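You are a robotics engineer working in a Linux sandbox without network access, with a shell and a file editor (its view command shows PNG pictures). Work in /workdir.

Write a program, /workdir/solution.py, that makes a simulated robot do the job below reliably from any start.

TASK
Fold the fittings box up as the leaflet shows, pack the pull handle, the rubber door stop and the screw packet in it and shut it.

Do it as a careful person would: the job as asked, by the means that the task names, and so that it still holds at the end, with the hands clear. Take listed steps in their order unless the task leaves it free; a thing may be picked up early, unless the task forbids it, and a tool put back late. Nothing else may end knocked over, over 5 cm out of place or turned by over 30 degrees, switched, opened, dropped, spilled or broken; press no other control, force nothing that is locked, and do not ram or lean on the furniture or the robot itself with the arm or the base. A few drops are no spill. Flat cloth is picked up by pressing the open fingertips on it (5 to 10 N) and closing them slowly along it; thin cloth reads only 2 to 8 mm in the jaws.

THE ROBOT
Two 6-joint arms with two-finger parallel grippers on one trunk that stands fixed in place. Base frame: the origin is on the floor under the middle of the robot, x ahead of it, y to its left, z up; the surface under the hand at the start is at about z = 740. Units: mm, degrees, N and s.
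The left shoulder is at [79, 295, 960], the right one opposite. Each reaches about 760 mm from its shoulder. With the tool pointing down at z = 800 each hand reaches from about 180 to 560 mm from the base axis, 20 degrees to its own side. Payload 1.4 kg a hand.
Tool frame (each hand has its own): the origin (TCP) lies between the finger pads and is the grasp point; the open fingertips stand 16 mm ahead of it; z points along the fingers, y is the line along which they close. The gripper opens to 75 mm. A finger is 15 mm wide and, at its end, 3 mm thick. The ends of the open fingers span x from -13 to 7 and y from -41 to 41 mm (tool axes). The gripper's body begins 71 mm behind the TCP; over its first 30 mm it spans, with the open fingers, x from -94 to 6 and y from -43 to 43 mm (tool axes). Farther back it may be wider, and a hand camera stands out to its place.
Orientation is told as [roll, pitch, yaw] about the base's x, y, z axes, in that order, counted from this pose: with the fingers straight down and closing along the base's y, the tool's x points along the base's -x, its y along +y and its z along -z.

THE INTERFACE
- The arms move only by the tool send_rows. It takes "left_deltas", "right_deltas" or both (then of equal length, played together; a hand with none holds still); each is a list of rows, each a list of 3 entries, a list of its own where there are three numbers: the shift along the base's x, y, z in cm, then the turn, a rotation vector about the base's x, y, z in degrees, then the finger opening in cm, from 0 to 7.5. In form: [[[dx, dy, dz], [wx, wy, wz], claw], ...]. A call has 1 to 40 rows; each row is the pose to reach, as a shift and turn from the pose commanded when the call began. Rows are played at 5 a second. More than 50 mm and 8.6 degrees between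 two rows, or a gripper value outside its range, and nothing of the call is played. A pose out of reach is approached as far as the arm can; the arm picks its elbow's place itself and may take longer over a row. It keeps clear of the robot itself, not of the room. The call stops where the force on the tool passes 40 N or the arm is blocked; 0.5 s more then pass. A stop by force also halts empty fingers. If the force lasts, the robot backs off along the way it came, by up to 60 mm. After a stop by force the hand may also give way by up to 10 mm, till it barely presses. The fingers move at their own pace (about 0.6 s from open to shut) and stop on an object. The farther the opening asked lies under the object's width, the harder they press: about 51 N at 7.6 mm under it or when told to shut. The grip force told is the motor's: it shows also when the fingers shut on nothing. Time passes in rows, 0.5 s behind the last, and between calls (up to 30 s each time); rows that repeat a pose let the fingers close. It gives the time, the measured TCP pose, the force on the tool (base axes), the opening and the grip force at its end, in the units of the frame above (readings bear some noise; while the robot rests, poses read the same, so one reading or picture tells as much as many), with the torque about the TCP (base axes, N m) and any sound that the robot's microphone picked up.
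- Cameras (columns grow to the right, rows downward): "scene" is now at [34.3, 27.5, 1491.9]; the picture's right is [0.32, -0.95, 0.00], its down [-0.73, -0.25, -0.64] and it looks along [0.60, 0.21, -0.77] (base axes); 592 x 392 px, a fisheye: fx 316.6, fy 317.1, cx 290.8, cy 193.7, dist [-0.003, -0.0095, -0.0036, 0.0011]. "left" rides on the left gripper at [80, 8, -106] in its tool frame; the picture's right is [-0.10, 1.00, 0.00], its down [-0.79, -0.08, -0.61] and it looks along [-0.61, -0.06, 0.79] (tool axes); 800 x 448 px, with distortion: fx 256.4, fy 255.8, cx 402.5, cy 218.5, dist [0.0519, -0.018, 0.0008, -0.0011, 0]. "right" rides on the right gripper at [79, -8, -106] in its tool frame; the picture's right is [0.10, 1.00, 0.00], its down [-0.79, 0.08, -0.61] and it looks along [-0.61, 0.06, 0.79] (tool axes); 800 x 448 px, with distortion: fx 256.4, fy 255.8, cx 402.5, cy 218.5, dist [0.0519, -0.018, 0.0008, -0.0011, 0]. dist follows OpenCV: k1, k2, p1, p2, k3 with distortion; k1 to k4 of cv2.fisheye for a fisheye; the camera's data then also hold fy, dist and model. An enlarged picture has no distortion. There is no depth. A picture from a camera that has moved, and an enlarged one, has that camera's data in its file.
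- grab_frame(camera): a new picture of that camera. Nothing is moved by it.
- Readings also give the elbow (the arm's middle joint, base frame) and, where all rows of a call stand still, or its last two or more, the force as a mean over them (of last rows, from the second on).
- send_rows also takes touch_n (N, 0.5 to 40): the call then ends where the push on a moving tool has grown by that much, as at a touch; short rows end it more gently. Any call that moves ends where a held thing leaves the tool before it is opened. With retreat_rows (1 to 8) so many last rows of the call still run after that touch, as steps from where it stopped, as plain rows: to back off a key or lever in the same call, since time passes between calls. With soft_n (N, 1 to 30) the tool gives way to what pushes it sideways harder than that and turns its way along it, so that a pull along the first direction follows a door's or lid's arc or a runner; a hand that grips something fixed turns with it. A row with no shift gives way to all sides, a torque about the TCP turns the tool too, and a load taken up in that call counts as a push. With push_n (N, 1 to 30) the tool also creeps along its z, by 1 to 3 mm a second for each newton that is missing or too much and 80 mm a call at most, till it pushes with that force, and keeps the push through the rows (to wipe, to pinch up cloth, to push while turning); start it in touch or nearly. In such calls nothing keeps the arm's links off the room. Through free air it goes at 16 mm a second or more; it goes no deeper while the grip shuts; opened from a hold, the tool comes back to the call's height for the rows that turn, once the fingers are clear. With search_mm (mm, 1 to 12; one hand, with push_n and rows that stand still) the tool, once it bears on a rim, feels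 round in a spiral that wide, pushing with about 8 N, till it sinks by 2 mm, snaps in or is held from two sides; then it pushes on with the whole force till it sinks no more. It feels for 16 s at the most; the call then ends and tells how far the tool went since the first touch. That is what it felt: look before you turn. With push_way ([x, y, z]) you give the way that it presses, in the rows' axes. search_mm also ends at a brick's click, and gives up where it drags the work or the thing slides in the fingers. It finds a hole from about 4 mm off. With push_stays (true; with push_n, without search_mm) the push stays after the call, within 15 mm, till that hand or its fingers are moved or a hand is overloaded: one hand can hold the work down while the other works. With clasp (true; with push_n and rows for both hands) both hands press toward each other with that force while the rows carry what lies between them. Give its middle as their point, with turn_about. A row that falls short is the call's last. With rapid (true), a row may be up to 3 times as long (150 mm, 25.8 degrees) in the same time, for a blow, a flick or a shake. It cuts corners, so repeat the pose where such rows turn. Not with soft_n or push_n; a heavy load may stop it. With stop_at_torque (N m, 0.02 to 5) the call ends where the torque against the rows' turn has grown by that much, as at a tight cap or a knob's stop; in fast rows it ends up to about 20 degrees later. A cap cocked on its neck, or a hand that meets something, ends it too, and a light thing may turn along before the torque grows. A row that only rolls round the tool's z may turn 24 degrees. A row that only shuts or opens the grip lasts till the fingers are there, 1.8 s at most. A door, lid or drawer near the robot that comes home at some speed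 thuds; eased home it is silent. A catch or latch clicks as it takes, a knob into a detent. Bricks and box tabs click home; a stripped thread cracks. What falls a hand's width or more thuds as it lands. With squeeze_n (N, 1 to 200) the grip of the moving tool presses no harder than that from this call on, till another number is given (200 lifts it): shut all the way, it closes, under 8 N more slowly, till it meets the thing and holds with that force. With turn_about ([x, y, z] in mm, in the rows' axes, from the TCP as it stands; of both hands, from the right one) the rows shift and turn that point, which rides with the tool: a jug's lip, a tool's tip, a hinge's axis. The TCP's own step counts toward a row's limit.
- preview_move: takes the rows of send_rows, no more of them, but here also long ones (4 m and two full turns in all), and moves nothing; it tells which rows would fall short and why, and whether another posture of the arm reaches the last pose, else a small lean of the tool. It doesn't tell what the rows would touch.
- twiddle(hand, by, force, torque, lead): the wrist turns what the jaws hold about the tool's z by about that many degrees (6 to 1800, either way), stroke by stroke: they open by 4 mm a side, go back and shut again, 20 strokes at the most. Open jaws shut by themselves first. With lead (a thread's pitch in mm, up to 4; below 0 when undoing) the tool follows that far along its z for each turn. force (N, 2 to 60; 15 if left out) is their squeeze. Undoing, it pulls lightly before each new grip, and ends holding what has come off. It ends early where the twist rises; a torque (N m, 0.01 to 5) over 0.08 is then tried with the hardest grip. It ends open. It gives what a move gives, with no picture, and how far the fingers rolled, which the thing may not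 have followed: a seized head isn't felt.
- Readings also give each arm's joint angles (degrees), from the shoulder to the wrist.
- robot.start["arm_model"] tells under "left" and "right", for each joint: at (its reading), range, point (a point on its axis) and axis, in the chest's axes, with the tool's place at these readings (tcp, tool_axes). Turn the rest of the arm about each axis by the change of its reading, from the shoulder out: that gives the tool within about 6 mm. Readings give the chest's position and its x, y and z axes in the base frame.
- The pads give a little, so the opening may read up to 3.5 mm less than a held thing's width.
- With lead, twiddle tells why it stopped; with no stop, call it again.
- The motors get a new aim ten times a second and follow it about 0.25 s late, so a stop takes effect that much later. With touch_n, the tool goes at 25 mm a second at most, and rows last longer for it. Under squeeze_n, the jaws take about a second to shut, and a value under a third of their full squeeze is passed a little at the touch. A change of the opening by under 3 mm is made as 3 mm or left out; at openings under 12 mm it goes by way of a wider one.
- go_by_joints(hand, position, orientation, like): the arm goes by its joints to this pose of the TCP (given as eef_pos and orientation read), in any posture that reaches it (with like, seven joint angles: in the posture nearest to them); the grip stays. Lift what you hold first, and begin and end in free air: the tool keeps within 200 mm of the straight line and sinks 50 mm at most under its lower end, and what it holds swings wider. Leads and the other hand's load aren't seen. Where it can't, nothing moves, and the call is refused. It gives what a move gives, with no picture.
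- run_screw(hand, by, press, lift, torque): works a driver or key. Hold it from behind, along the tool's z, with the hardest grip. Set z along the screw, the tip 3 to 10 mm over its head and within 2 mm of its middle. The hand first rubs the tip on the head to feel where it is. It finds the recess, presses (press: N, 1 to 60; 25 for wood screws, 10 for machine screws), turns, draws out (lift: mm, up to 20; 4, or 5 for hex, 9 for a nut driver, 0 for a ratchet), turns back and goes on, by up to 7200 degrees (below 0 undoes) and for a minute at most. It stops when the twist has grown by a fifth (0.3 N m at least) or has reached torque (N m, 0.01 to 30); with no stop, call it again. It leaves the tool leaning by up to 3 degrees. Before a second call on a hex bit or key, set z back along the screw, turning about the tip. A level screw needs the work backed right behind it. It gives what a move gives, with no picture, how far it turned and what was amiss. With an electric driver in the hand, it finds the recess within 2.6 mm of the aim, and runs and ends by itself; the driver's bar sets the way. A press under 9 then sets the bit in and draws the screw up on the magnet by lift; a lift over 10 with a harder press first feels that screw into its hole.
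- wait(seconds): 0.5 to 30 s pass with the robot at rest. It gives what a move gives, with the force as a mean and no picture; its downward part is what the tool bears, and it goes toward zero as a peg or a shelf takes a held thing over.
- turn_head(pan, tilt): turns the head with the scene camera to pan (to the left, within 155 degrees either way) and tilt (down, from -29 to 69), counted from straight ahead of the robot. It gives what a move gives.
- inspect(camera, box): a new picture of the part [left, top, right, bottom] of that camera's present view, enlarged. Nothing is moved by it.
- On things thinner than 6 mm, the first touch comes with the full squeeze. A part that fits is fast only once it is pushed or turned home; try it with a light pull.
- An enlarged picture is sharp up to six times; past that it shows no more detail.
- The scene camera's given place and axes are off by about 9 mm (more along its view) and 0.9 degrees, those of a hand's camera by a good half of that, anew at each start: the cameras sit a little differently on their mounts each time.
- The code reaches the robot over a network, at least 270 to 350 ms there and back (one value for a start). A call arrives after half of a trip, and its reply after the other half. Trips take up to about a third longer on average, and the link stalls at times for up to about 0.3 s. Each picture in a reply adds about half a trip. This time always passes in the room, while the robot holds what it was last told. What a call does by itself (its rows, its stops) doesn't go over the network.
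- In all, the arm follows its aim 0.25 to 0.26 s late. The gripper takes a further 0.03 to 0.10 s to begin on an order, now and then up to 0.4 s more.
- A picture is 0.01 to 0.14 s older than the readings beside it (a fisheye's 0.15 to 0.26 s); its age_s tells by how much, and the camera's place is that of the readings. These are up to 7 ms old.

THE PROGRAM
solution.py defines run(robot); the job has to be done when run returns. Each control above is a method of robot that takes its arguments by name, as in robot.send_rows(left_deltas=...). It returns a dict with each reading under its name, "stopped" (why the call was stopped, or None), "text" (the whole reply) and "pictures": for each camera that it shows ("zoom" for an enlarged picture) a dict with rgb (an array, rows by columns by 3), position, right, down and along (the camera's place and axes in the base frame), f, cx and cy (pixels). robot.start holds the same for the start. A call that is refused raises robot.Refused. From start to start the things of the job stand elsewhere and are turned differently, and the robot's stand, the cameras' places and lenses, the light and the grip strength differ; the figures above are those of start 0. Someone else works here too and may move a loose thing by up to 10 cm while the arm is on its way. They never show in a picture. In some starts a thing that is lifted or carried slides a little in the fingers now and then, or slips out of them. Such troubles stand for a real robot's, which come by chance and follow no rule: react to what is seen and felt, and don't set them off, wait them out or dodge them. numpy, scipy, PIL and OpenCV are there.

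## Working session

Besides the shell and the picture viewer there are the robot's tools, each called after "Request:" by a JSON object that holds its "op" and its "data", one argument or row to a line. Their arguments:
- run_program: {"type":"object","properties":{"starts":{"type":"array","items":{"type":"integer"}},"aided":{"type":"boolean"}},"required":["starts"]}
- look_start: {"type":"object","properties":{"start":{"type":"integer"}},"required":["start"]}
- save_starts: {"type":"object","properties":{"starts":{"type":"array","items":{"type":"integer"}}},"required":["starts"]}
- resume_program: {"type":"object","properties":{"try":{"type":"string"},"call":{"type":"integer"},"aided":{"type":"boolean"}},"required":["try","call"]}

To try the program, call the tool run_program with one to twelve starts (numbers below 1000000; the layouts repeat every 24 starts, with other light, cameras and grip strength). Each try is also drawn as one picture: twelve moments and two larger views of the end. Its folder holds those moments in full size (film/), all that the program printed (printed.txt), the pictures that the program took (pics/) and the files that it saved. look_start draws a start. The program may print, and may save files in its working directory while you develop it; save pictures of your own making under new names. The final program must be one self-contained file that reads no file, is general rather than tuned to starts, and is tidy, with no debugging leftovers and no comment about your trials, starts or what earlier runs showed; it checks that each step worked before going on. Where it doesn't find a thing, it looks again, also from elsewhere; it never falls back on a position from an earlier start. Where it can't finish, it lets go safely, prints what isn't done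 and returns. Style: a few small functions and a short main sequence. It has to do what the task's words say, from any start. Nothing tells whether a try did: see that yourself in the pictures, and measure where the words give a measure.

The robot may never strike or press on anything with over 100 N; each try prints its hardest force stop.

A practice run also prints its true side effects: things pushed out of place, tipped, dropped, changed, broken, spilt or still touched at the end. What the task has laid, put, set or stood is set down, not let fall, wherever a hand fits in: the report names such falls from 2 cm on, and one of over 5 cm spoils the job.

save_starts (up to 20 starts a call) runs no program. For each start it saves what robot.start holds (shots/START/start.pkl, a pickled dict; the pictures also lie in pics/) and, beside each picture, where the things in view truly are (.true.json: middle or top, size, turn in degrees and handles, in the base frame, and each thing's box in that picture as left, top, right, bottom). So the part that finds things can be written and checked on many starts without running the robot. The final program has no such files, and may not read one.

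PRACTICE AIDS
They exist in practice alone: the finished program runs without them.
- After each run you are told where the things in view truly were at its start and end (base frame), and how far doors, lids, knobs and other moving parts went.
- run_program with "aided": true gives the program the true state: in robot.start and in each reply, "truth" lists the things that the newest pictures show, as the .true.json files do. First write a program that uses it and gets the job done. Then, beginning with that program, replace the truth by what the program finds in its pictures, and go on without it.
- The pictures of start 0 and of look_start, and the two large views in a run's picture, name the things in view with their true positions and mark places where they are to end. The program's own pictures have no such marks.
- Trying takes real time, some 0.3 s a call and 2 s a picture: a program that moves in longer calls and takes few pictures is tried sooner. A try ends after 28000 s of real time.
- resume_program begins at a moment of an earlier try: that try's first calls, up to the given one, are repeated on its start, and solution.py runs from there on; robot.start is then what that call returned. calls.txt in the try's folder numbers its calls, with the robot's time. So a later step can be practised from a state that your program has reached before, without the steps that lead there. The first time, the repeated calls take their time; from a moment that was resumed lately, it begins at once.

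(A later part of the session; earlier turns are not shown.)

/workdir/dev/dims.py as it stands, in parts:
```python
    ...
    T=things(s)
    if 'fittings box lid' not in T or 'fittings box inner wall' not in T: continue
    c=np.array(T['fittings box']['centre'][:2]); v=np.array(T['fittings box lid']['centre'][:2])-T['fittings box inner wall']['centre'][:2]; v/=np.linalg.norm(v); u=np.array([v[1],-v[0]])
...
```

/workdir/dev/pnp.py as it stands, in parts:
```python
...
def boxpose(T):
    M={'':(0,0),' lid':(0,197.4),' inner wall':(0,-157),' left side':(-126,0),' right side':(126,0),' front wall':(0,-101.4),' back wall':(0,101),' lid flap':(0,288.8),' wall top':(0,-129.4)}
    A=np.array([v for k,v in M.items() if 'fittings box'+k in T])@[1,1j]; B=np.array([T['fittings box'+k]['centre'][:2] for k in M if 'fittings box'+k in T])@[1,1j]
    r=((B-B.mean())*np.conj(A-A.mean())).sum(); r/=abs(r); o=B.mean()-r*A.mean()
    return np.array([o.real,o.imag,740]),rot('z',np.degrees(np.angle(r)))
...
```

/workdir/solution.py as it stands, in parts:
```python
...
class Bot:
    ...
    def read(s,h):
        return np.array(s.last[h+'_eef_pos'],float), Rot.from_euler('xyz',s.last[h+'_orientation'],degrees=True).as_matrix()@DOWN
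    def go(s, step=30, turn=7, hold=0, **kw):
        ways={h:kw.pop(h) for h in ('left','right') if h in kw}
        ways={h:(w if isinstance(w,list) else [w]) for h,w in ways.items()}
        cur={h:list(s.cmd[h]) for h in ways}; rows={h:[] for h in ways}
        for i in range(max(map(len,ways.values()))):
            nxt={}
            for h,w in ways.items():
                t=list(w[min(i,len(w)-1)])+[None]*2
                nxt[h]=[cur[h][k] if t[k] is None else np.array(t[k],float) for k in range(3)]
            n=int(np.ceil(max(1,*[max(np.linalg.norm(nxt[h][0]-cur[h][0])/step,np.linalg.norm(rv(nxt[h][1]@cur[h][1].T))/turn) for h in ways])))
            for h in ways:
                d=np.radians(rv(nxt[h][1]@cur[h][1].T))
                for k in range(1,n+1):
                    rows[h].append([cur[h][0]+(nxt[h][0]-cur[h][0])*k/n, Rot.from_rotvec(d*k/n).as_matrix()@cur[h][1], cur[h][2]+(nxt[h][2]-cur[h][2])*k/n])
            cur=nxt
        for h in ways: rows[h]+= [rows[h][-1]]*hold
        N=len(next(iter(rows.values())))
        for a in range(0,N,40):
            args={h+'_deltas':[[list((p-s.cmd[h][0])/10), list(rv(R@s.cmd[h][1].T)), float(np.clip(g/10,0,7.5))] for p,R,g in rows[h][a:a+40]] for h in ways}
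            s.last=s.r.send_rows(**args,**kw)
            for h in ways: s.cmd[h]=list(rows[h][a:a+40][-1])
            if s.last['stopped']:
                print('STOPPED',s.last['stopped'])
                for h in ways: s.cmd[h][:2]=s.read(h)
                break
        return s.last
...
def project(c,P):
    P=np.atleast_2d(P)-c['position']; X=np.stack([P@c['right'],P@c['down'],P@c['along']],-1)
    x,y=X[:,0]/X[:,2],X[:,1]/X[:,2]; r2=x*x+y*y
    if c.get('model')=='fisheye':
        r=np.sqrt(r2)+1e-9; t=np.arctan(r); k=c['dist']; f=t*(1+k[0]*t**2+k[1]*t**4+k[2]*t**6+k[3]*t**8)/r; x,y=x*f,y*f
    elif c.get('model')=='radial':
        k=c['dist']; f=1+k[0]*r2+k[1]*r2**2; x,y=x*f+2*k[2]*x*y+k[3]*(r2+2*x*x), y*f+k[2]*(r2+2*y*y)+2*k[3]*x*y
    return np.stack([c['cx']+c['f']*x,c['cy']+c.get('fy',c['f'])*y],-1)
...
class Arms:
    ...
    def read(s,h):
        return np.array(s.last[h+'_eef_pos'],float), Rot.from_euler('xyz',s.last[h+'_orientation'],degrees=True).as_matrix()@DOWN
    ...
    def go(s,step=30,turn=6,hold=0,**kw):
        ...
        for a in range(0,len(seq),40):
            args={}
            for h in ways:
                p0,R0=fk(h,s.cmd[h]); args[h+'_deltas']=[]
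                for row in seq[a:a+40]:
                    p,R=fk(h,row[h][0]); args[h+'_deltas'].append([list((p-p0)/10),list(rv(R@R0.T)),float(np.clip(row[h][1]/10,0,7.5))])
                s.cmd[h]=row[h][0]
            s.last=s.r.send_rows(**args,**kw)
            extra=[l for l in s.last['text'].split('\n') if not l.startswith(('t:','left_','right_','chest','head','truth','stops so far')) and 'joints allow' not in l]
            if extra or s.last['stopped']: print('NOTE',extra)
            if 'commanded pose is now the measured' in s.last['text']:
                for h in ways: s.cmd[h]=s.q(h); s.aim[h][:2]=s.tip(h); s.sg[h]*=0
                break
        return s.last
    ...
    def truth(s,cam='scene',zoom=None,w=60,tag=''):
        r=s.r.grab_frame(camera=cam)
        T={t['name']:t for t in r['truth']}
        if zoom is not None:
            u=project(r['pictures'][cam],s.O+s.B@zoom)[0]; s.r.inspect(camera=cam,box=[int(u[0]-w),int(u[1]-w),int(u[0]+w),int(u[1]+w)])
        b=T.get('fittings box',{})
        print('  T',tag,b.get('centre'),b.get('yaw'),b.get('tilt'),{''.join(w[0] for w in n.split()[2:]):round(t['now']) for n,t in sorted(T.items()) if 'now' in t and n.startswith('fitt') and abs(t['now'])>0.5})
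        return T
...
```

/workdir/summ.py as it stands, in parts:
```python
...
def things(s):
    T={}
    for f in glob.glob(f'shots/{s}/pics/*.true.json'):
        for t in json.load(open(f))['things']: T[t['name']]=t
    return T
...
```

View /workdir/m.png

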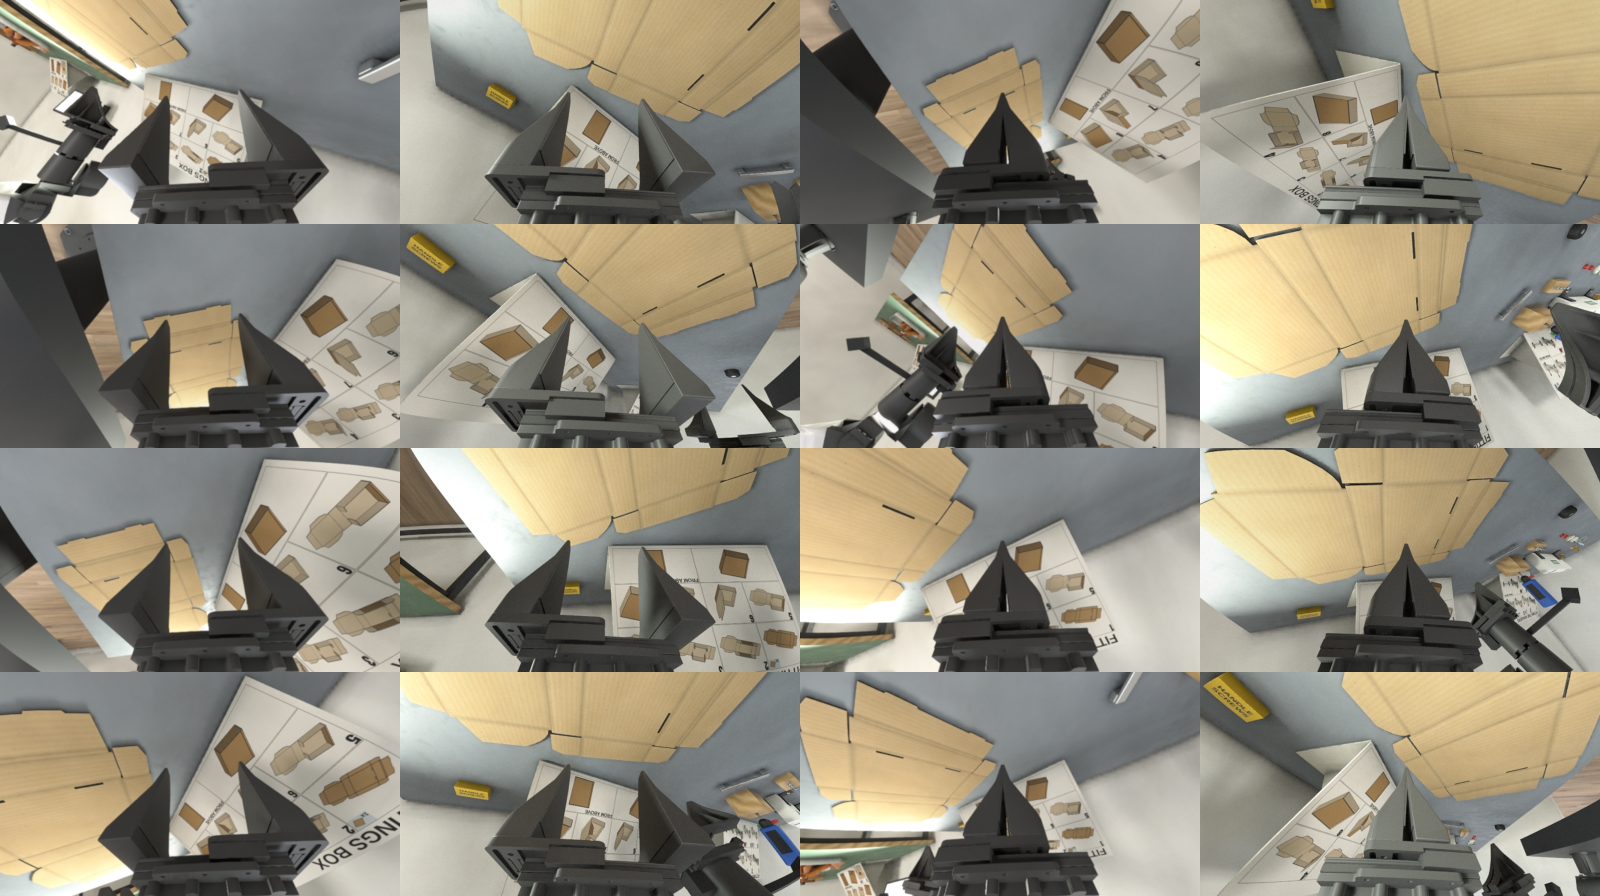

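```bash
mkdir -p /workdir/src && cd /workdir/src && cat > a_model.py <<'EOF'
import cv2
import numpy as np
from scipy.ndimage import map_coordinates
from scipy.spatial.transform import Rotation

TABLE = 740.0
X, Y, Z = np.eye(3)


class Failed(Exception):
    """A step could not be done."""


def turn(vector):
    """Rotation matrix of a rotation vector in degrees."""
    return cv2.Rodrigues(np.radians(np.asarray(vector, float)))[0]


def turn_of(matrix):
    return Rotation.from_matrix(matrix).as_rotvec(degrees=True)


def unit(vectors):
    return vectors / (np.linalg.norm(vectors, axis=-1, keepdims=True) + 1e-9)


# ---------------------------------------------------------------- the arms

SIDE = {"left": 1, "right": -1}
DOWN = np.diag([-1.0, 1.0, -1.0])
TIP = np.array([3.0, 0.0, 16.0])
LINKS = np.array([[21, 0, 0], [0, 0, 264], [-60, 0, 245], [0.9, 0, 73.6], [0, 0, 0], [44, 0, 166.6]])
AXES = np.array([Z, Y, Y, Y, X, Z])
MASS = np.array([0, 1.47, 0.98, 0.47, 0.2, 0.8])
STIFFNESS = np.array([80, 80, 80, 10, 10, 10.0])
FRICTION = np.array([0.37, 1.5, 1.0, 1.25, 1.12, 0.95])


def shoulder(hand):
    return np.array([60, 300 * SIDE[hand], 960.0])


def chain(hand, q):
    """The joints' places (the TCP last), their axes, and the tool's axes."""
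    frame, points, axes = np.eye(3), [shoulder(hand)], []
    for angle, axis, link in zip(q, AXES, LINKS):
        frame = frame @ turn(axis * angle)
        axes.append(frame @ axis)
        points.append(points[-1] + frame @ link)
    return np.array(points), np.array(axes), frame


def tool_pose(hand, q):
    points, _, frame = chain(hand, q)
    return points[-1], frame


def joint_angles(hand, tcp, frame):
    wrist = tcp - frame @ LINKS[5] - shoulder(hand)
    swing = np.degrees(np.arctan2(wrist[1], wrist[0]))
    back = turn(-swing * Z)
    pitch, yaw, roll = Rotation.from_matrix(back @ frame).as_euler("YXZ", degrees=True)
    pitch %= 360
    x, _, z = back @ wrist - LINKS[0] - turn(pitch * Y) @ LINKS[3]
    upper, fore, span = LINKS[1, 2], np.linalg.norm(LINKS[2]), np.hypot(x, z)
    bend = np.arccos(np.clip((span**2 - upper**2 - fore**2) / (2 * upper * fore), -1, 1))
    lift = np.degrees(np.arctan2(x, z) - np.arctan2(fore * np.sin(bend), upper + fore * np.cos(bend)))
    elbow = np.degrees(bend + np.arctan2(-LINKS[2, 0], LINKS[2, 2]))
    return np.array([swing, lift, elbow, pitch - lift - elbow, yaw, roll])


def levers(hand, q, point):
    """Metres that a point on the tool goes per radian of each joint."""
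    points, axes, _ = chain(hand, q)
    return np.cross(axes, point - points[:-1]) / 1000


def weight_torques(hand, q):
    points, axes, _ = chain(hand, q)
    middles = (points[:-1] + points[1:]) / 2
    moments = [MASS[i:] @ (middles[i:] - points[i]) for i in range(6)]
    return (np.cross(moments, -0.00981 * Z) * axes).sum(1)


def read_joints(reply, hand):
    frame = Rotation.from_euler("xyz", reply[hand + "_orientation"], degrees=True).as_matrix() @ DOWN
    return joint_angles(hand, np.array(reply[hand + "_eef_pos"]), frame)


# ---------------------------------------------------------------- the blank
# Box axes: u across the blank, away from the robot; v along it, toward the lid; z up from the table.

CARD = 3.0


def whole(*half):
    return list(half) + [(-u, v) for u, v in half[::-1]]


# name: (parent, a point on its crease, the way from the crease into the panel, outline)
PANELS = {
    "base": (None, None, None, whole((101.5, -76.5), (101.5, 76.5))),
    "front": ("base", (0, -76.5), -Y, whole((103, -125.7), (103, -76.5))),
    "top": ("front", (0, -125.7), -Y, whole((99, -132.6), (99, -125.7))),
    "inner": ("top", (0, -132.6), -Y,
              whole((38, -178), (39, -181), (71, -181), (72, -178), (96.5, -178), (99, -132.6))),
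    "back": ("base", (0, 76.5), Y, whole((103, 76.5), (103, 125.6))),
    "lid": ("back", (0, 125.6), Y, whole((97.5, 125.6), (97.5, 268.5))),
    "flap": ("lid", (0, 268.5), Y, whole((92, 268.5), (81, 310))),
}
for _name, _s in (("far", 1), ("near", -1)):
    for _part, _parent, (_u, _v), _way, _outline in (
        (" side", "base", (101.5, 0), _s * X, [(101.5, -73.3), (150.5, -73.3), (150.5, 73.3), (101.5, 73.3)]),
        (" front ear", _name + " side", (126, -73.3), -Y,
         [(104, -73.3), (104, -131), (138, -131), (147.5, -113), (147.5, -73.3)]),
        (" back ear", _name + " side", (126, 73.3), Y,
         [(104, 73.3), (149, 73.3), (149, 111), (139, 131), (104, 131)]),
        (" wing", "lid", (96.9, 212), _s * X,
         [(96.9, 133), (105, 134), (117, 143), (129, 159), (138, 178), (138, 247.5), (96.9, 262.5)]),
    ):
        PANELS[_name + _part] = (_parent, (_s * _u, _v), _way, [(_s * u, v) for u, v in _outline[::_s]])
CREASES = list(PANELS)[1:]


def fold(angles):
    """For each panel, the turn and shift that take it from the flat blank to the folded box."""
    placed = {"base": (np.eye(3), np.zeros(3))}
    for name in CREASES:
        parent, crease, way, _ = PANELS[name]
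        frame, shift = placed[parent]
        pivot = np.array([*crease, CARD / 2])
        bent = frame @ turn(np.cross(way, Z) * angles.get(name, 0))
        placed[name] = (bent, shift + (frame - bent) @ pivot)
    return placed


def rim_points(spacing=6):
    """Points along the panels' outlines: the panel's number, the point, and the way out of the panel."""
    rim = []
    for number, (*_, outline) in enumerate(PANELS.values()):
        corners = np.c_[outline, np.full(len(outline), CARD / 2)]
        for a, b in zip(corners, np.roll(corners, -1, 0)):
            count = int(np.linalg.norm(b - a) / spacing)
            rim += [(number, a + (b - a) * (k + 0.5) / count, unit(np.cross(b - a, Z))) for k in range(count)]
    return [np.array(column) for column in zip(*rim)]


RIM_PANEL, RIM_POINT, RIM_OUT = rim_points()


def within(outline, points):
    a = np.array(outline, float)[:, None] - points[:, :2]
    b = np.roll(a, -1, 0)
    crossed = (a[..., 1] > 0) != (b[..., 1] > 0)
    ahead = (a[..., 0] * b[..., 1] > a[..., 1] * b[..., 0]) == (b[..., 1] > 0)
    return (crossed & ahead).sum(0) % 2 == 1


def panel_seen(placed, eye, points):
    """The number of the panel that the eye sees toward each point, or -1."""
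    nearest, seen = np.full(len(points), np.inf), np.full(len(points), -1)
    for number, (name, (frame, shift)) in enumerate(placed.items()):
        start, rays = (eye - shift) @ frame, (points - eye) @ frame
        depth = (CARD / 2 - start[2]) / (rays[:, 2] + 1e-9)
        hit = (depth > 0) & (depth < nearest) & within(PANELS[name][3], start + rays * depth[:, None])
        nearest[hit], seen[hit] = depth[hit], number
    return seen


EOF
cat > b_sight.py <<'EOF'
# ---------------------------------------------------------------- seeing

def project(camera, points):
    """Pixels of points given in the base frame."""
    ray = (np.atleast_2d(points) - camera["position"]) @ np.array([camera[k] for k in ("right", "down", "along")]).T
    x, y = (ray[:, :2] / np.maximum(ray[:, 2:], 0.3 * np.linalg.norm(ray, axis=1, keepdims=True))).T
    r2, k = x * x + y * y + 1e-12, camera.get("dist")
    if camera.get("model") == "fisheye":
        t = np.arctan(np.sqrt(r2))
        scale = t * np.polyval([*k[::-1], 1], t * t) / np.sqrt(r2)
        x, y = x * scale, y * scale
    elif k is not None:
        r2 = np.minimum(r2, 3.5)
        scale = 1 + k[0] * r2 + k[1] * r2**2 + k[4] * r2**3
        x, y = (x * scale + 2 * k[2] * x * y + k[3] * (r2 + 2 * x * x),
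                y * scale + 2 * k[3] * x * y + k[2] * (r2 + 2 * y * y))
    return np.c_[camera["cx"] + camera["f"] * x, camera["cy"] + camera.get("fy", camera["f"]) * y]


def sample(image, pixels):
    return map_coordinates(image, [pixels[..., 1], pixels[..., 0]], order=1, mode="nearest")


def brownness(rgb):
    smooth = cv2.GaussianBlur(rgb.astype(np.float32), (0, 0), 0.7)
    return smooth[..., 0] - smooth[..., 2]


class Belief:
    """A Kalman filter over the box's place and folds and the errors of the arms and cameras."""

    def __init__(self, place, mirror):
        doubts = {"place": [15, 15, 3], "folds": [0.01] * len(CREASES),
                  "scene mount": [7, 7, 12, 0.8, 0.8, 0.8], "scene shake": [0.3] * 3 + [0.03] * 3}
        for hand in SIDE:
            doubts.update({hand + " mount": [4, 4, 5, 0.4, 0.4, 0.4], hand + " shake": [1.2] * 3 + [0.2] * 3,
                           hand + " offset": [1, 1.5, 1, 2, 2, 2], hand + " sag": [0.1] * 6,
                           hand + " play": [0.15] * 6})
        ends = np.cumsum([len(d) for d in doubts.values()])
        self.part = {name: np.arange(end - len(d), end) for (name, d), end in zip(doubts.items(), ends)}
        self.prior = np.concatenate(list(doubts.values()))
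        self.x, self.spread, self.mirror = np.zeros(ends[-1]), np.diag(self.prior**2), mirror
        self.x[self.part["place"]] = place

    def get(self, name):
        return self.x[self.part[name]]

    def frame(self):
        """The box's origin and axes in the base frame; left-handed when the lid lies to the right."""
        x, y, yaw = self.get("place")
        return np.array([x, y, TABLE]), turn(yaw * Z) * [1, self.mirror, 1]

    def angles(self):
        return dict(zip(CREASES, self.get("folds")))

    def reset(self, index, value, doubt):
        self.x[index] = value
        self.spread[index, :] = self.spread[:, index] = 0
        self.spread[index, index] = np.square(doubt)

    def joint_error(self, hand, q, ways):
        load = weight_torques(hand, q)
        slack = np.where(abs(load) > 0.1, np.sign(load), -ways)
        return self.get(hand + " offset") + self.get(hand + " sag") * load + self.get(hand + " play") * slack

    def camera(self, shot):
        """The shot with its camera where it truly was."""
        name, position, frame = shot["name"], shot["position"], np.eye(3)
        mount, shake = self.get(name + " mount"), self.get(name + " shake")
        position = position + mount[:3] @ shot["axes"]
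        if name in SIDE:
            q, ways = shot["joints"][name]
            told, told_frame = tool_pose(name, q)
            tcp, true_frame = tool_pose(name, q + self.joint_error(name, q, ways))
            frame = turn(shake[3:]) @ true_frame @ told_frame.T
            position = tcp + shake[:3] + frame @ (position - told)
            shot = {**shot, "tcp": tcp + shake[:3], "tool": frame @ told_frame}
        frame = frame @ turn(mount[3:] @ shot["axes"])
        return {**shot, "position": position, **{k: frame @ shot[k] for k in ("right", "down", "along")}}

    def rim(self, flat, panels=RIM_PANEL):
        """Points of the flat blank, folded, in box axes."""
        frames, shifts = (np.array(a)[panels] for a in zip(*fold(self.angles()).values()))
        return np.einsum("nij,nj->ni", frames, flat) + shifts

    def pixels(self, shot, points):
        origin, axes = self.frame()
        return project(self.camera(shot), origin + points @ axes.T)

    def hidden(self, shot, points):
        """Which points lie behind an arm."""
        balls = []
        for hand, (q, ways) in shot["joints"].items():
            joints, _, frame = chain(hand, q + self.joint_error(hand, q, ways))
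            parts = [(-t * 0.3, s * (shot["gaps"][hand] / 2 + t * 0.1), 14 - t, 7 + t * 0.35)
                     for t in range(0, 81, 10) for s in (1, -1)]
            if hand != shot["name"]:
                parts += [(-44, 0, -100, 65), (40, 0, -120, 30), (85, 0, -110, 40)]
                balls += [(a + (b - a) * t, 55) for a, b in zip(joints[:4], joints[1:5]) for t in np.linspace(0, 1, 6)]
            balls += [(joints[-1] + frame @ part[:3], part[3]) for part in parts]
        (origin, axes), eye = self.frame(), self.camera(shot)["position"]
        middles, radii = (np.array(a) for a in zip(*balls))
        rays = origin + points @ axes.T - eye
        share = np.clip(rays @ (middles - eye).T / (rays**2).sum(1)[:, None], 0, 1)
        return (np.linalg.norm(eye + share[..., None] * rays[:, None] - middles, axis=2) < radii).any(1)

    def edges(self, shot, reach):
        """Finds the box's outline within reach pixels; gives a function for the misfit."""
        (origin, axes), placed = self.frame(), fold(self.angles())
        eye = (self.camera(shot)["position"] - origin) @ axes
        middle, along, outer, upper = (self.pixels(shot, self.rim(RIM_POINT + step))
                                       for step in (0, np.cross(RIM_OUT, Z), RIM_OUT, Z))
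        normal = unit((along - middle)[:, ::-1] * [1, -1])
        normal *= np.sign(((outer - middle) * normal).sum(1, keepdims=True))
        flat = RIM_POINT + np.sign(((upper - middle) * normal).sum(1, keepdims=True)) * Z * CARD / 2
        spot = self.pixels(shot, self.rim(flat))
        use = (spot > 4).all(1) & (spot < np.array(shot["brown"].shape[::-1]) - 5).all(1)
        use &= (panel_seen(placed, eye, self.rim(flat + 5 * RIM_OUT)) < 0) & ~self.hidden(shot, self.rim(flat))
        use &= panel_seen(placed, eye, self.rim(flat + 0.5 * RIM_OUT)) < 0
        steps = np.arange(-reach - 1, reach + 1.01, 0.25)
        profile = sample(shot["brown"], spot[:, None] + steps[:, None] * normal[:, None])
        drop = profile[:, :-8] - profile[:, 8:]
        use &= drop.max(1) > 14
        found = (spot + normal * steps[4:-4][drop.argmax(1)][:, None])[use]
        shot["found"] = found
        return lambda: ((self.pixels(shot, self.rim(flat[use], RIM_PANEL[use])) - found) * normal[use]).sum(1)

    def fingertips(self, shot):
        """Finds the open fingertips against the card; gives a function for the misfit."""
        def expected():
            camera = self.camera(shot)
            return project(camera, camera["tcp"] + [[4, -38.5, 16], [4, 38.5, 16]] @ camera["tool"].T)
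        found = []
        for x, y in (expected() - [20, 22]).astype(int):
            patch = cv2.resize(shot["brown"][y:y + 40, x:x + 40], None, fx=5, fy=5, interpolation=cv2.INTER_CUBIC)
            card = np.percentile(patch, 80)
            rows, columns = np.nonzero(patch < 0.6 * card)
            if card < 40 or not len(rows) or rows.min() < 5:
                return lambda: np.zeros(0)
            found.append(np.array([columns[rows < rows.min() + 6].mean(), rows.min()]) / 5 - 0.4 + [x, y])
        shot["tips"] = found
        return lambda: (expected() - found).ravel()

    def update(self, shots, reaches):
        """Fits the belief to pictures taken at one moment."""
        for shot in shots:
            index = self.part[shot["name"] + " shake"]
            self.reset(index, 0, self.prior[index])
        start, firmness = self.x.copy(), np.linalg.inv(self.spread)
        tips = [(shot, self.fingertips(shot)) for shot in shots if shot["gaps"].get(shot["name"], 0) > 73]
        for reach in reaches:
            matrix, vector = firmness.copy(), firmness @ (start - self.x)
            terms = [(self.slopes(shot, self.edges(shot, reach)), reach / 5) for shot in shots]
            terms += [(self.slopes(shot, misfit), reach) for shot, misfit in tips]
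            step = np.zeros(len(start))
            for easing in (4, 2, 1, 1, 1):
                matrix, vector = firmness.copy(), firmness @ (start - self.x)
                for (misfit, slopes), scale in terms:
                    weighted = slopes.T / (1 + ((misfit + slopes @ step) / (scale * easing))**2)
                    matrix += weighted @ slopes
                    vector -= weighted @ misfit
                step = np.linalg.solve(matrix, vector)
            self.x += step
        self.spread = np.linalg.inv(matrix)
        return [misfit + slopes @ step for (misfit, slopes), _ in terms]

    def slopes(self, shot, misfit):
        here = misfit()
        slopes = np.zeros((len(here), len(self.x)))
        for name, index in self.part.items():
            for i in index if name.split()[0] in ("place", "folds", shot["name"]) and len(here) else ():
                self.x[i] += 0.01
                slopes[:, i] = (misfit() - here) / 0.01
                self.x[i] -= 0.01
        return here, slopes


EOF
cat > c_rig.py <<'EOF'
# ---------------------------------------------------------------- moving

AT, HEAD, LEAN, GAP, PAD, FORCE = slice(0, 3), 3, slice(4, 6), 6, 7, slice(8, 11)


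def key(at=None, head=None, lean=None, gap=None, pad=None, force=(0, 0, 0)):
    """A waypoint in box axes; what is left out stays as it is.

    at: the place of the fingertips' middle, or with pad = 1 or -1 of the fingertip on that side of the tool's y;
    head: the heading of the hand's camera side; lean: degrees that the fingers point toward u and v;
    force: what the fingertip is to press with."""
    values = np.full(11, np.nan)
    for index, value in ((AT, at), (HEAD, head), (LEAN, lean), (GAP, gap), (PAD, pad), (FORCE, force)):
        if value is not None:
            values[index] = value
    return values


def attitude(head, lean):
    return turn([lean[1], -lean[0], 0]) @ turn((head - 180) * Z) @ DOWN


def pace(ways, speed):
    """Rows along waypoints (waypoint, hand, value) that start, round corners and end gently."""
    legs = (np.diff(ways, axis=0) * [1, 1, 1, 3.5, 5, 5, 0.7, 0, 2, 2, 2])
    marks = np.r_[0, np.cumsum(np.linalg.norm(legs, axis=2).max(1) + 0.01)]
    bends = np.linalg.norm(np.diff(unit(legs.reshape(len(legs), -1)), axis=0), axis=1)
    allowed = np.r_[4, 6 / (bends + 0.01), 1]
    gone = [0]
    while gone[-1] < marks[-1] or len(gone) % 10 != 1:
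        limit = np.sqrt(allowed**2 + np.where(marks > gone[-1], 14, 28) * abs(marks - gone[-1])).min()
        gone.append(gone[-1] + min(speed, limit) / 10)
    return np.apply_along_axis(lambda values: np.interp(gone[10::10], marks, values), 0, ways)


class Rig:
    """The robot, moved in box axes with its friction, softness and reading errors made up for."""

    def __init__(self, robot):
        self.robot, self.reply, self.belief = robot, robot.start, None
        self.command = {hand: read_joints(self.reply, hand) for hand in SIDE}
        self.aim = dict(self.command)
        self.ways = {hand: np.zeros(6) for hand in SIDE}
        self.last = {hand: key(gap=self.reply[hand + "_finger_gap"], pad=0) for hand in SIDE}

    def as_key(self, hand, q, gap, pad):
        origin, axes = self.belief.frame()
        tcp, frame = tool_pose(hand, q + self.belief.joint_error(hand, q, self.ways[hand]))
        frame = axes.T @ frame * [1, self.belief.mirror, 1]
        lean = unit(frame[:2, 2]) * np.degrees(np.arccos(np.clip(-frame[2, 2], -1, 1)))
        side = turn([-lean[1], lean[0], 0]) @ frame[:, 0]
        at = (tcp - origin) @ axes + frame @ (TIP + pad * gap / 2 * Y)
        return key(at, np.degrees(np.arctan2(side[1], side[0])) % 360, lean, gap, pad, self.last[hand][FORCE])

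    def gap(self, hand):
        return self.reply[hand + "_finger_gap"]

    def where(self, hand, pad=None):
        """Where the fingertip has got to."""
        pad = self.last[hand][PAD] if pad is None else pad
        return self.as_key(hand, read_joints(self.reply, hand), self.gap(hand), pad)[AT]

    def motor_aim(self, hand, row):
        """The motor angles of a row, and how much more they need to press with its force."""
        origin, axes = self.belief.frame()
        frame, point = axes @ attitude(row[HEAD], row[LEAN]), origin + axes @ row[AT]
        q = joint_angles(hand, point - frame @ (TIP + row[PAD] * row[GAP] / 2 * Y), frame * [1, self.belief.mirror, 1])
        torque = levers(hand, q, point) @ axes @ row[FORCE]
        return q - self.belief.joint_error(hand, q, self.ways[hand]), np.degrees(torque / STIFFNESS)

    def move(self, ways, speed=40, hold=0, **options):
        """Takes each hand of ways through its waypoints, all in step."""
        count, tracks = max(map(len, ways.values())), []
        for hand, keys in ways.items():
            pad = self.last[hand][PAD] if np.isnan(keys[0][PAD]) else keys[0][PAD]
            track = [self.as_key(hand, self.aim[hand], self.last[hand][GAP], pad)]
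            for waypoint in keys + keys[-1:] * (count - len(keys)):
                track.append(np.where(np.isnan(waypoint), track[-1], waypoint))
            tracks.append(track)
            self.aim[hand] = read_joints(self.reply, hand)
        rows = []
        for row in pace(np.swapaxes(tracks, 0, 1), speed):
            rows.append({})
            for hand, values in zip(ways, row):
                q, press = self.motor_aim(hand, values)
                self.ways[hand] = np.clip(self.ways[hand] + (q - self.aim[hand]) / 0.1, -1, 1)
                self.aim[hand], self.last[hand] = q, values
                rows[-1][hand] = np.r_[self.allowed(hand, q + press + FRICTION * self.ways[hand]), values[GAP]]
        return self.play(rows + rows[-1:] * hold, options)

    def allowed(self, hand, q):
        return np.clip(q, [-150, -90, 17, -86, -86, -116], [150, 110, 170, 86, 86, 116])

    def delta(self, hand, start, row):
        (p0, frame0), (p1, frame1) = tool_pose(hand, start), tool_pose(hand, row)
        return [list((p1 - p0) / 10), list(turn_of(frame1 @ frame0.T)), float(np.clip(row[6] / 10, 0, 7.5))]

    def play(self, rows, options):
        fine = [{hand: np.r_[self.command[hand], row[6]] for hand, row in rows[0].items()}]
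        for row in rows:
            before = fine[-1]
            steps = [self.delta(hand, before[hand], row[hand]) for hand in row]
            count = 1 + int(max(max(np.linalg.norm(s[0]) / 4.7, np.linalg.norm(s[1]) / 8.2) for s in steps))
            fine += [{hand: before[hand] + (row[hand] - before[hand]) * (k + 1) / count for hand in row}
                     for k in range(count)]
        for first in range(1, len(fine), 40):
            batch = fine[first:first + 40]
            deltas = {hand + "_deltas": [self.delta(hand, self.command[hand], row[hand]) for row in batch]
                      for hand in batch[0]}
            self.reply = self.robot.send_rows(**deltas, **options)
            self.command.update({hand: row[:6] for hand, row in batch[-1].items()})
            if "commanded pose is now the measured" in self.reply["text"]:
                for hand in batch[0]:
                    self.command[hand] = self.aim[hand] = read_joints(self.reply, hand)
                    self.last[hand][FORCE] = 0
                return False
        return True

    def push(self, hand, keys, limit=12, speed=14, extra=(0, 0, 0)):
        """Goes from waypoint to waypoint against a load, adding the force that the last one fell short by."""
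        extra = np.array(extra, float)
        for waypoint in keys:
            waypoint = waypoint.copy()
            waypoint[FORCE] += extra
            if not self.move({hand: [waypoint]}, speed):
                break
            (origin, axes), goal = self.belief.frame(), self.last[hand][AT]
            lever = levers(hand, self.aim[hand], origin + axes @ goal) @ axes
            softness = 1000 * lever.T @ (lever / STIFFNESS[:, None]) + 0.5 * np.eye(3)
            extra += np.linalg.solve(softness, goal - self.where(hand))
            extra *= min(1, limit / np.linalg.norm(extra))
        return extra

    def shoot(self, name):
        reply = self.robot.grab_frame(camera=name)
        shot = dict(reply["pictures"][name], name=name)
        shot["axes"] = np.array([shot[k] for k in ("right", "down", "along")])
        shot["joints"] = {hand: (read_joints(self.reply, hand), self.ways[hand]) for hand in SIDE}
        shot["gaps"] = {hand: self.gap(hand) for hand in SIDE}
        shot["brown"] = brownness(shot["rgb"])
        return shot


EOF
cat > y_dev.py <<'EOF'
# ---- development hooks
import os, pickle, time, builtins, json
np.set_printoptions(suppress=True, precision=1, linewidth=220)
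_out = None
def print(*a):
    global _out
    _out = _out or open('out.txt', 'w'); _out.write(' '.join(map(str, a)) + '\n'); _out.flush()
def startno(): return int(os.getcwd().split('start')[-1].split('_')[0])
class Tap:
    def __init__(s, robot, n=0): s._r = robot; s.n = n; s.start = robot.start; s.Refused = robot.Refused; s.T = {}; s.fresh = {}
    def __getattr__(s, name):
        def call(**kw):
            r = getattr(s._r, name)(**kw); s.n += 1
            if name in ('grab_frame', 'inspect') and r.get('truth'):
                s.fresh = {t['name']: t for t in r['truth']}; s.T.update(s.fresh)
            if name == 'send_rows':
                extra = [l for l in r['text'].split('\n') if not l.startswith(('t:', 'left_', 'right_', 'chest', 'head', 'truth', 'stops so far')) and 'joints allow' not in l]
                if extra or r['stopped']: print('NOTE', s.n, [e[:260] for e in extra])
            return r
        return call
def true_name(n, mirror):
    n = n.replace('far', 'right' if mirror > 0 else 'left').replace('near', 'left' if mirror > 0 else 'right').replace('wing', 'lid wing')
    return 'fittings box ' + {'front': 'front wall', 'top': 'wall top', 'inner': 'inner wall', 'back': 'back wall', 'flap': 'lid flap'}.get(n, n)
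def short(n): return ''.join(w[0] for w in n.split()) if ' ' in n else n
def true_place(T, mirror):
    b = T['fittings box']; yaw = (b['yaw'] + 90) % 180 - 90
    return np.array([*b['centre'][:2], yaw])
def true_angles(T, mirror): return {n: T[true_name(n, mirror)]['now'] for n in CREASES if true_name(n, mirror) in T}
_allowed = Rig.allowed; _warn = [0]
def allowed(s, hand, q):
    c = _allowed(s, hand, q)
    if abs(c - q).max() > .5 and _warn[0] != s.robot.n: _warn[0] = s.robot.n; print('CLIP', s.robot.n + 1, hand, q)
    return c
Rig.allowed = allowed
_move = Rig.move
def move(s, ways, *a, **kw):
    r = _move(s, ways, *a, **kw)
    for h in ways:
        k = s.last[h]; F = np.array(s.reply[h + '_force']) @ s.belief.frame()[1]
        if VERBOSE[0]: print(f"{s.robot.n} t={s.reply['t']:.0f} {h[0]} at={k[AT].round()} o={k[3:6].round()} d={s.where(h) - k[AT]} f={k[FORCE].round()} F={-F.round()} g={s.gap(h)}".replace('. ', ' ').replace('.]', ']').replace('  ', ' ').replace('  ', ' '))
    return r
Rig.move = move; VERBOSE = [1]
_shoot = Rig.shoot
def shoot(s, name, *a, **kw):
    shot = _shoot(s, name, *a, **kw); os.makedirs('shots', exist_ok=True)
    pickle.dump({**{k: v for k, v in shot.items() if k not in ('brown', 'rgb')}, 'png': cv2.imencode('.png', shot['rgb'])[1], 'T': s.robot.fresh, 'n': s.robot.n, 'x': s.belief and s.belief.x.copy()}, open(f'shots/{s.robot.n:03d}.pkl', 'wb'))
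    return shot
Rig.shoot = shoot
def truth(rig, *cams, adopt=False, tag=''):
    T = {}
    for c in cams or ('scene',):
        rig.shoot(c); T.update(rig.robot.fresh)
    return tell(rig, T, adopt, tag)
def tell(rig, T, adopt=False, tag=''):
    m = rig.belief.mirror; A = true_angles(T, m)
    print('   T', rig.robot.n, tag, *([true_place(T, m), 'tilt', T['fittings box']['tilt']] if 'fittings box' in T else []), ' '.join(f'{short(n)}={a:.0f}' for n, a in A.items() if abs(a) > .6))
    if adopt:
        B = rig.belief
        if 'fittings box' in T: B.reset(B.part['place'], true_place(T, m), .3)
        for n, a in A.items(): B.reset(B.part['folds'][CREASES.index(n)], a, .3)
    return T
def save(rig, tag):
    d = {k: v for k, v in rig.__dict__.items() if k not in ('robot', 'reply', 'belief')}
    pickle.dump((d, rig.belief.__dict__, rig.robot.n), open(f'ck_{tag}.pkl', 'wb')); print('CHECKPOINT', tag, rig.robot.n)
def restore(robot, folder, tag):
    d, b, n = pickle.load(open(f'/workdir/runs/{folder}/ck_{tag}.pkl', 'rb'))
    rig = Rig(Tap(robot, n)); rig.__dict__.update(d); rig.belief = Belief([0, 0, 0], 1); rig.belief.__dict__.update(b)
    return rig

EOF
cat > e6.py <<'EOF'
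def run(robot):
    rig = Rig(Tap(robot)); rig.robot.turn_head(pan=0, tilt=62)
    rig.shoot('scene'); T = rig.robot.fresh
    m = 1 if abs(T['fittings box']['yaw']) < 90 else -1
    rig.belief = B = Belief(true_place(T, m), m)
    F, L = ('right', 'left')[::m]; rig.F, rig.L = F, L
    # drag
    o, ax = B.frame(); goal = np.array([380, -65 * m, 740.]); yaw = B.get('place')[2] * m
    def g(p): return (goal + np.array(p) * [1, m, 1] - o) @ ax
    a, b = np.array([-60, -60, 3]), np.array([-60, 200, 3])
    rig.move({F: [key(a + 100 * Z, 200, (10, 10), 0), key(a + 25 * Z)], L: [key(b + 100 * Z, 160, (10, -10), 0), key(b + 25 * Z)]})
    rig.move({F: [key(a), key(force=-6 * Z)], L: [key(b), key(force=-6 * Z)]}, 8)
    rig.move({F: [key(g(a), 200 - yaw, force=-6 * Z)], L: [key(g(b), 160 - yaw, force=-6 * Z)]}, 15)
    rig.move({F: [key(g(a) + 60 * Z)], L: [key(g(b) + 60 * Z)]})
    views = [((-20, -130, 90), 265, (0, 5), (-20, 250, 90), 95, (0, -5)),
             ((-110, -50, 70), 180, (-10, 25), (-110, 190, 70), 180, (-10, -25)),
             ((40, -70, 50), 285, (-15, 0), (40, 210, 50), 75, (-15, 0)),
             ((-70, -110, 60), 240, (25, -10), (-70, 240, 60), 120, (25, 10)),
             ((-100, -60, 40), 135, (0, 0), (-80, 220, 40), 225, (0, 0)),
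             ((-30, -200, 120), 250, (0, 15), (-30, 330, 120), 110, (0, -15))]
    for i, v in enumerate(views):
        rig.move({F: [key(*v[:3], 75)], L: [key(*v[3:], 75)]}, hold=1)
        shots = [rig.shoot(c) for c in (F, L) + (('scene',) if i in (0, 5) else ())]
        if i == 0: tell(rig, rig.robot.T, True)
        t = time.time(); r = B.update(shots, (40, 24, 12, 6, 3) if i < 2 else (16, 8, 4, 3))
        print('fit', [(len(x), round(float(np.median(abs(x))), 2)) for x in r if len(x)], round(time.time() - t, 1), B.get('place'))
    with np.printoptions(precision=2):
        for n in B.part: print(n, B.get(n), np.sqrt(np.diag(B.spread))[B.part[n]])
    save(rig, 'cal')
    for v in [((0, 0, 3), 270, (0, 0), (0, 200, 3), 90, (0, 0)), ((-80, -50, 3), 180, (0, 30), (-80, 150, 3), 180, (0, -30)), ((80, -50, 3), 250, (15, 0), (80, 200, 3), 110, (15, 0))]:
        rig.move({F: [key(v[0] + 40 * Z, *v[1:3], 0), key(v[0] + 10 * Z)], L: [key(v[3] + 40 * Z, *v[4:], 0), key(v[3] + 10 * Z)]})
        rig.move({F: [key(v[0]), key(force=-3 * Z)], L: [key(v[3]), key(force=-3 * Z)]}, 5); rig.shoot(F); rig.shoot(L)
        rig.move({F: [key(force=-18 * Z)], L: [key(force=-18 * Z)]}, 10); rig.shoot(F); rig.shoot(L)
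        rig.move({F: [key(), key(v[0] + 40 * Z)], L: [key(), key(v[3] + 40 * Z)]})
    truth(rig)
EOF
cat > ../mk.sh <<'EOF'
#!/bin/sh
cd /workdir/src; cat a_model.py b_sight.py c_rig.py $(ls d_*.py 2>/dev/null) y_dev.py $1 > ../solution.py; python3 -m py_compile ../solution.py
EOF
chmod +x ../mk.sh; ../mk.sh e6.py
cat > ../dry.py <<'EOF'
"""kinematic dry run: perfect robot, no pictures"""
import sys,os,pickle,numpy as np
os.makedirs('/tmp/dry_start12',exist_ok=True); os.chdir('/tmp/dry_start12')
G={'__name__':'sol'}; exec(open('/workdir/solution.py').read(),G)
from scipy.spatial.transform import Rotation as Ro
sys.path.insert(0,'/workdir'); os.chdir('/workdir'); from summ import things; TT=list(things(12).values()); os.chdir('/tmp/dry_start12')
class R:
    Refused=Exception
    def __init__(s):
        s.start=pickle.load(open('/workdir/shots/12/start.pkl','rb')); s.r=dict(s.start); s.r['text']='t: 0'
    def send_rows(s,**kw):
        s.r=dict(s.r)
        for h in ('left','right'):
            if h+'_deltas' in kw:
                d=kw[h+'_deltas'][-1]; n=len(kw[h+'_deltas'])
                s.r[h+'_eef_pos']=np.add(s.r[h+'_eef_pos'],np.array(d[0])*10); s.r[h+'_finger_gap']=d[2]*10
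                s.r[h+'_orientation']=(Ro.from_rotvec(d[1],degrees=True)*Ro.from_euler('xyz',s.r[h+'_orientation'],degrees=True)).as_euler('xyz',degrees=True)
        s.r['t']+=n*.2+.9
        return s.r
    def turn_head(s,**k): return s.r
    def wait(s,**k): return s.r
    def grab_frame(s,camera): return {**s.r,'truth':TT}
G['run'](R()); print(open('out.txt').read())
EOF
cd ..; time python3 dry.py | cut -c1-200 | head -60
```

```text
3 t=4 r at=[-60 -60 28] o=[200 10 10] d=[ -6.3 -2.6 -12.5] f=[0 0 0] F=[-0 1 -0] g=0.0
3 t=4 l at=[-60 200 28] o=[160 10 -10] d=[ -6.6 2.2 -11.5] f=[0 0 0] F=[ 0 -0 -0] g=0.0
4 t=6 r at=[-60 -60 3] o=[200 10 10] d=[-19.2 -12.3 -25.1] f=[-0 -0 -6] F=[-0 1 -0] g=0.0
4 t=6 l at=[-60 200 3] o=[160 10 -10] d=[-18.9 11.2 -22.1] f=[-0 -0 -6] F=[ 0 -0 -0] g=0.0
5 t=8 r at=[-130 -79 3] o=[198 10 10] d=[-6.7 -7.3 -4.3] f=[-0 -0 -6] F=[-0 1 -0] g=0.0
5 t=8 l at=[-121 181 3] o=[158 10 -10] d=[-6.6 7.4 -4.1] f=[-0 -0 -6] F=[ 0 -0 -0] g=0.0
6 t=10 r at=[-130 -79 63] o=[198 10 10] d=[ 4.3 3.1 11.6] f=[0 0 0] F=[-0 1 -0] g=0.0
6 t=10 l at=[-121 181 63] o=[158 10 -10] d=[ 4.2 -3.4 11.4] f=[0 0 0] F=[ 0 -0 -0] g=0.0
7 t=14 r at=[ -20 -130 90] o=[265 0 5] d=[-1.2 -4 -5.4] f=[0 0 0] F=[-0 1 -0] g=75.0
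7 t=14 l at=[-20 250 90] o=[95 0 -5] d=[-1.6 2.4 -5.1] f=[0 0 0] F=[ 0 -0 -0] g=75.0
   T 10  [447. -42.   2.] tilt 0 
fit [(194, 0.23), (191, 0.24), (147, 0.26)] 0.8 [447.  -42.    1.8]
11 t=19 r at=[-110 -50 70] o=[180 -10 25] d=[2.7 2.5 6.5] f=[0 0 0] F=[-0 1 -0] g=75.0
11 t=19 l at=[-110 190 70] o=[180 -10 -25] d=[ 2.6 -2.5 5.7] f=[0 0 0] F=[ 0 -0 -0] g=75.0
fit [(142, 0.25), (154, 0.25)] 0.6 [447.  -42.    1.7]
CLIP 14 right [ 26.2  74.7  28.1  92.   -8.1 -69.2]
14 t=25 r at=[ 40 -70 50] o=[285 -15 0] d=[ 35 15.7 -33.1] f=[0 0 0] F=[-0 1 -0] g=75.0
14 t=25 l at=[ 40 210 50] o=[ 75 -15 0] d=[-3.3 2.3 -5.9] f=[0 0 0] F=[ 0 -0 -0] g=75.0
fit [(180, 0.24), (178, 0.25)] 0.5 [447.  -42.    1.7]
CLIP 17 right [ 26.5  70.   34.   90.1  -7.4 -76.3]
17 t=29 r at=[ -70 -110 60] o=[240 25 -10] d=[1.9 1.1 6.4] f=[0 0 0] F=[-0 1 -0] g=75.0
17 t=29 l at=[-70 240 60] o=[120 25 10] d=[ 1.9 -0.8 5.9] f=[0 0 0] F=[ 0 -0 -0] g=75.0
fit [(154, 0.26), (138, 0.26)] 0.5 [447.  -42.    1.6]
20 t=34 r at=[-100 -60 40] o=[135 0 0] d=[-15.7 -5.5 -9.9] f=[0 0 0] F=[-0 1 -0] g=75.0
20 t=34 l at=[-80 220 40] o=[225 0 0] d=[-2.6 -1.1 -3.5] f=[0 0 0] F=[ 0 -0 -0] g=75.0
fit [(136, 0.25), (135, 0.25)] 0.5 [447.  -42.    1.6]
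23 t=40 r at=[ -30 -200 120] o=[250 0 15] d=[ 3.1 1.3 13.5] f=[0 0 0] F=[-0 1 -0] g=75.0
23 t=40 l at=[-30 330 120] o=[110 0 -15] d=[ 3.4 -1.3 13 ] f=[0 0 0] F=[ 0 -0 -0] g=75.0
fit [(197, 0.24), (211, 0.25), (163, 0.25)] 0.6 [447.  -42.    1.5]
place [446.99 -41.99   1.55] [0.3  0.3  0.23]
folds [-0.17 -0.11 -0.1   0.   -0.05  0.06 -0.    0.   -0.   -0.05 -0.08 -0.22  0.12  0.1 ] [0.21 0.28 0.28 0.19 0.23 0.28 0.01 0.01 0.01 0.28 0.27 0.26 0.27 0.28]
scene mount [ -0.05  11.88 -10.14   0.35  -0.03  -0.28] [4.59 3.29 1.94 0.22 0.31 0.23]
scene shake [0. 0. 0. 0. 0. 0.] [0.3  0.3  0.3  0.03 0.03 0.03]
left mount [ 3.35  1.3  -1.07  0.7  -0.2  -0.21] [2.25 2.06 2.73 0.33 0.3  0.33]
left shake [ 0.4   0.84 -0.28  0.25  0.02  0.01] [0.84 0.78 0.86 0.14 0.15 0.13]
left offset [ 1.13  1.05  0.05  0.31  0.23 -0.27] [0.42 0.74 0.54 0.53 0.26 0.3 ]
left sag [ 0.    0.02 -0.   -0.    0.01  0.  ] [0.1  0.04 0.09 0.1  0.1  0.1 ]
left play [-0.01  0.01  0.   -0.03  0.17 -0.06] [0.06 0.15 0.15 0.1  0.09 0.08]
right mount [-3.76  1.98  6.96 -0.58  0.06 -0.59] [2.36 1.95 2.77 0.32 0.31 0.33]
right shake [0.11 0.91 0.39 0.18 0.01 0.02] [0.86 0.81 0.85 0.15 0.15 0.13]
right offset [ 1.46 -0.04  0.01 -0.44  0.34 -0.59] [0.42 0.73 0.49 0.51 0.27 0.31]
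right sag [ 0.   -0.02 -0.   -0.    0.01 -0.  ] [0.1  0.04 0.08 0.1  0.1  0.1 ]
right play [-0.01 -0.    0.   -0.02 -0.04  0.03] [0.06 0.15 0.15 0.1  0.08 0.08]
CHECKPOINT cal 26
27 t=44 r at=[ 0 0 13] o=[270 0 0] d=[ -5 -3.9 -15 ] f=[0 0 0] F=[-0 1 -0] g=0.0
27 t=44 l at=[ 0 200 13] o=[90 0 0] d=[ -6.1 3.9 -12.9] f=[0 0 0] F=[ 0 -0 -0] g=0.0
28 t=46 r at=[0 0 3] o=[270 -0 -0] d=[-10 -3.9 -25.9] f=[-0 -0 -3] F=[-0 1 -0] g=0.0
28 t=46 l at=[ 0 200 3] o=[90 0 -0] d=[-13 2.6 -21.3] f=[-0 -0 -3] F=[ 0 -0 -0] g=0.0
31 t=47 r at=[-0 -0 3] o=[270 -0 -0] d=[-23.4 -3 -40.2] f=[ -0 -0 -18] F=[-0 1 -0] g=0.0
31 t=47 l at=[ -0 200 3] o=[90 0 -0] d=[-21.1 -2.9 -29.8] f=[ -0 -0 -18] F=[ 0 -0 -0] g=0.0
34 t=50 r at=[ 0 0 43] o=[270 -0 -0] d=[ 7.5 -2.4 16.9] f=[0 0 0] F=[-0 1 -0] g=0.0
34 t=50 l at=[ 0 200 43] o=[90 0 -0] d=[ 7.4 2.8 15.1] f=[0 0 0] F=[ 0 -0 -0] g=0.0
35 t=55 r at=[-80 -50 13] o=[180 0 30] d=[-7.3 -0.7 -9.4] f=[0 0 0] F=[-0 1 -0] g=0.0
35 t=55 l at=[-80 150 13] o=[180 0 -30] d=[-7.4 0.9 -8.9] f=[0 0 0] F=[ 0 -0 -0] g=0.0
36 t=57 r at=[-80 -50 3] o=[180 -0 30] d=[ -2.4 -7.8 -18.6] f=[-0 -0 -3] F=[-0 1 -0] g=0.0
36 t=57 l at=[-80 150 3] o=[180 0 -30] d=[ -2.6 7.4 -17.6] f=[-0 -0 -3] F=[ 0 -0 -0] g=0.0
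39 t=59 r at=[-80 -50 3] o=[180 0 30] d=[ -9.1 -32.3 -33.4] f=[ -0 -0 -18] F=[-0 1 -0] g=0.0
39 t=59 l at=[-80 150 3] o=[180 0 -30] d=[ -8.5 33 -32 ] f=[ -0 -0 -18] F=[ 0 -0 -0] g=0.0
42 t=61 r at=[-80 -50 43] o=[180 0 30] d=[ 3.7 6.8 14.7] f=[0 0 0] F=[-0 1 -0] g=0.0
42 t=61 l at=[-80 150 43] o=[180 0 -30] d=[ 3.8 -6.9 14.2] f=[0 0 0] F=[ 0 -0 -0] g=0.0
real	0m4.861s
user	0m7.500s
sys	0m0.140s
```

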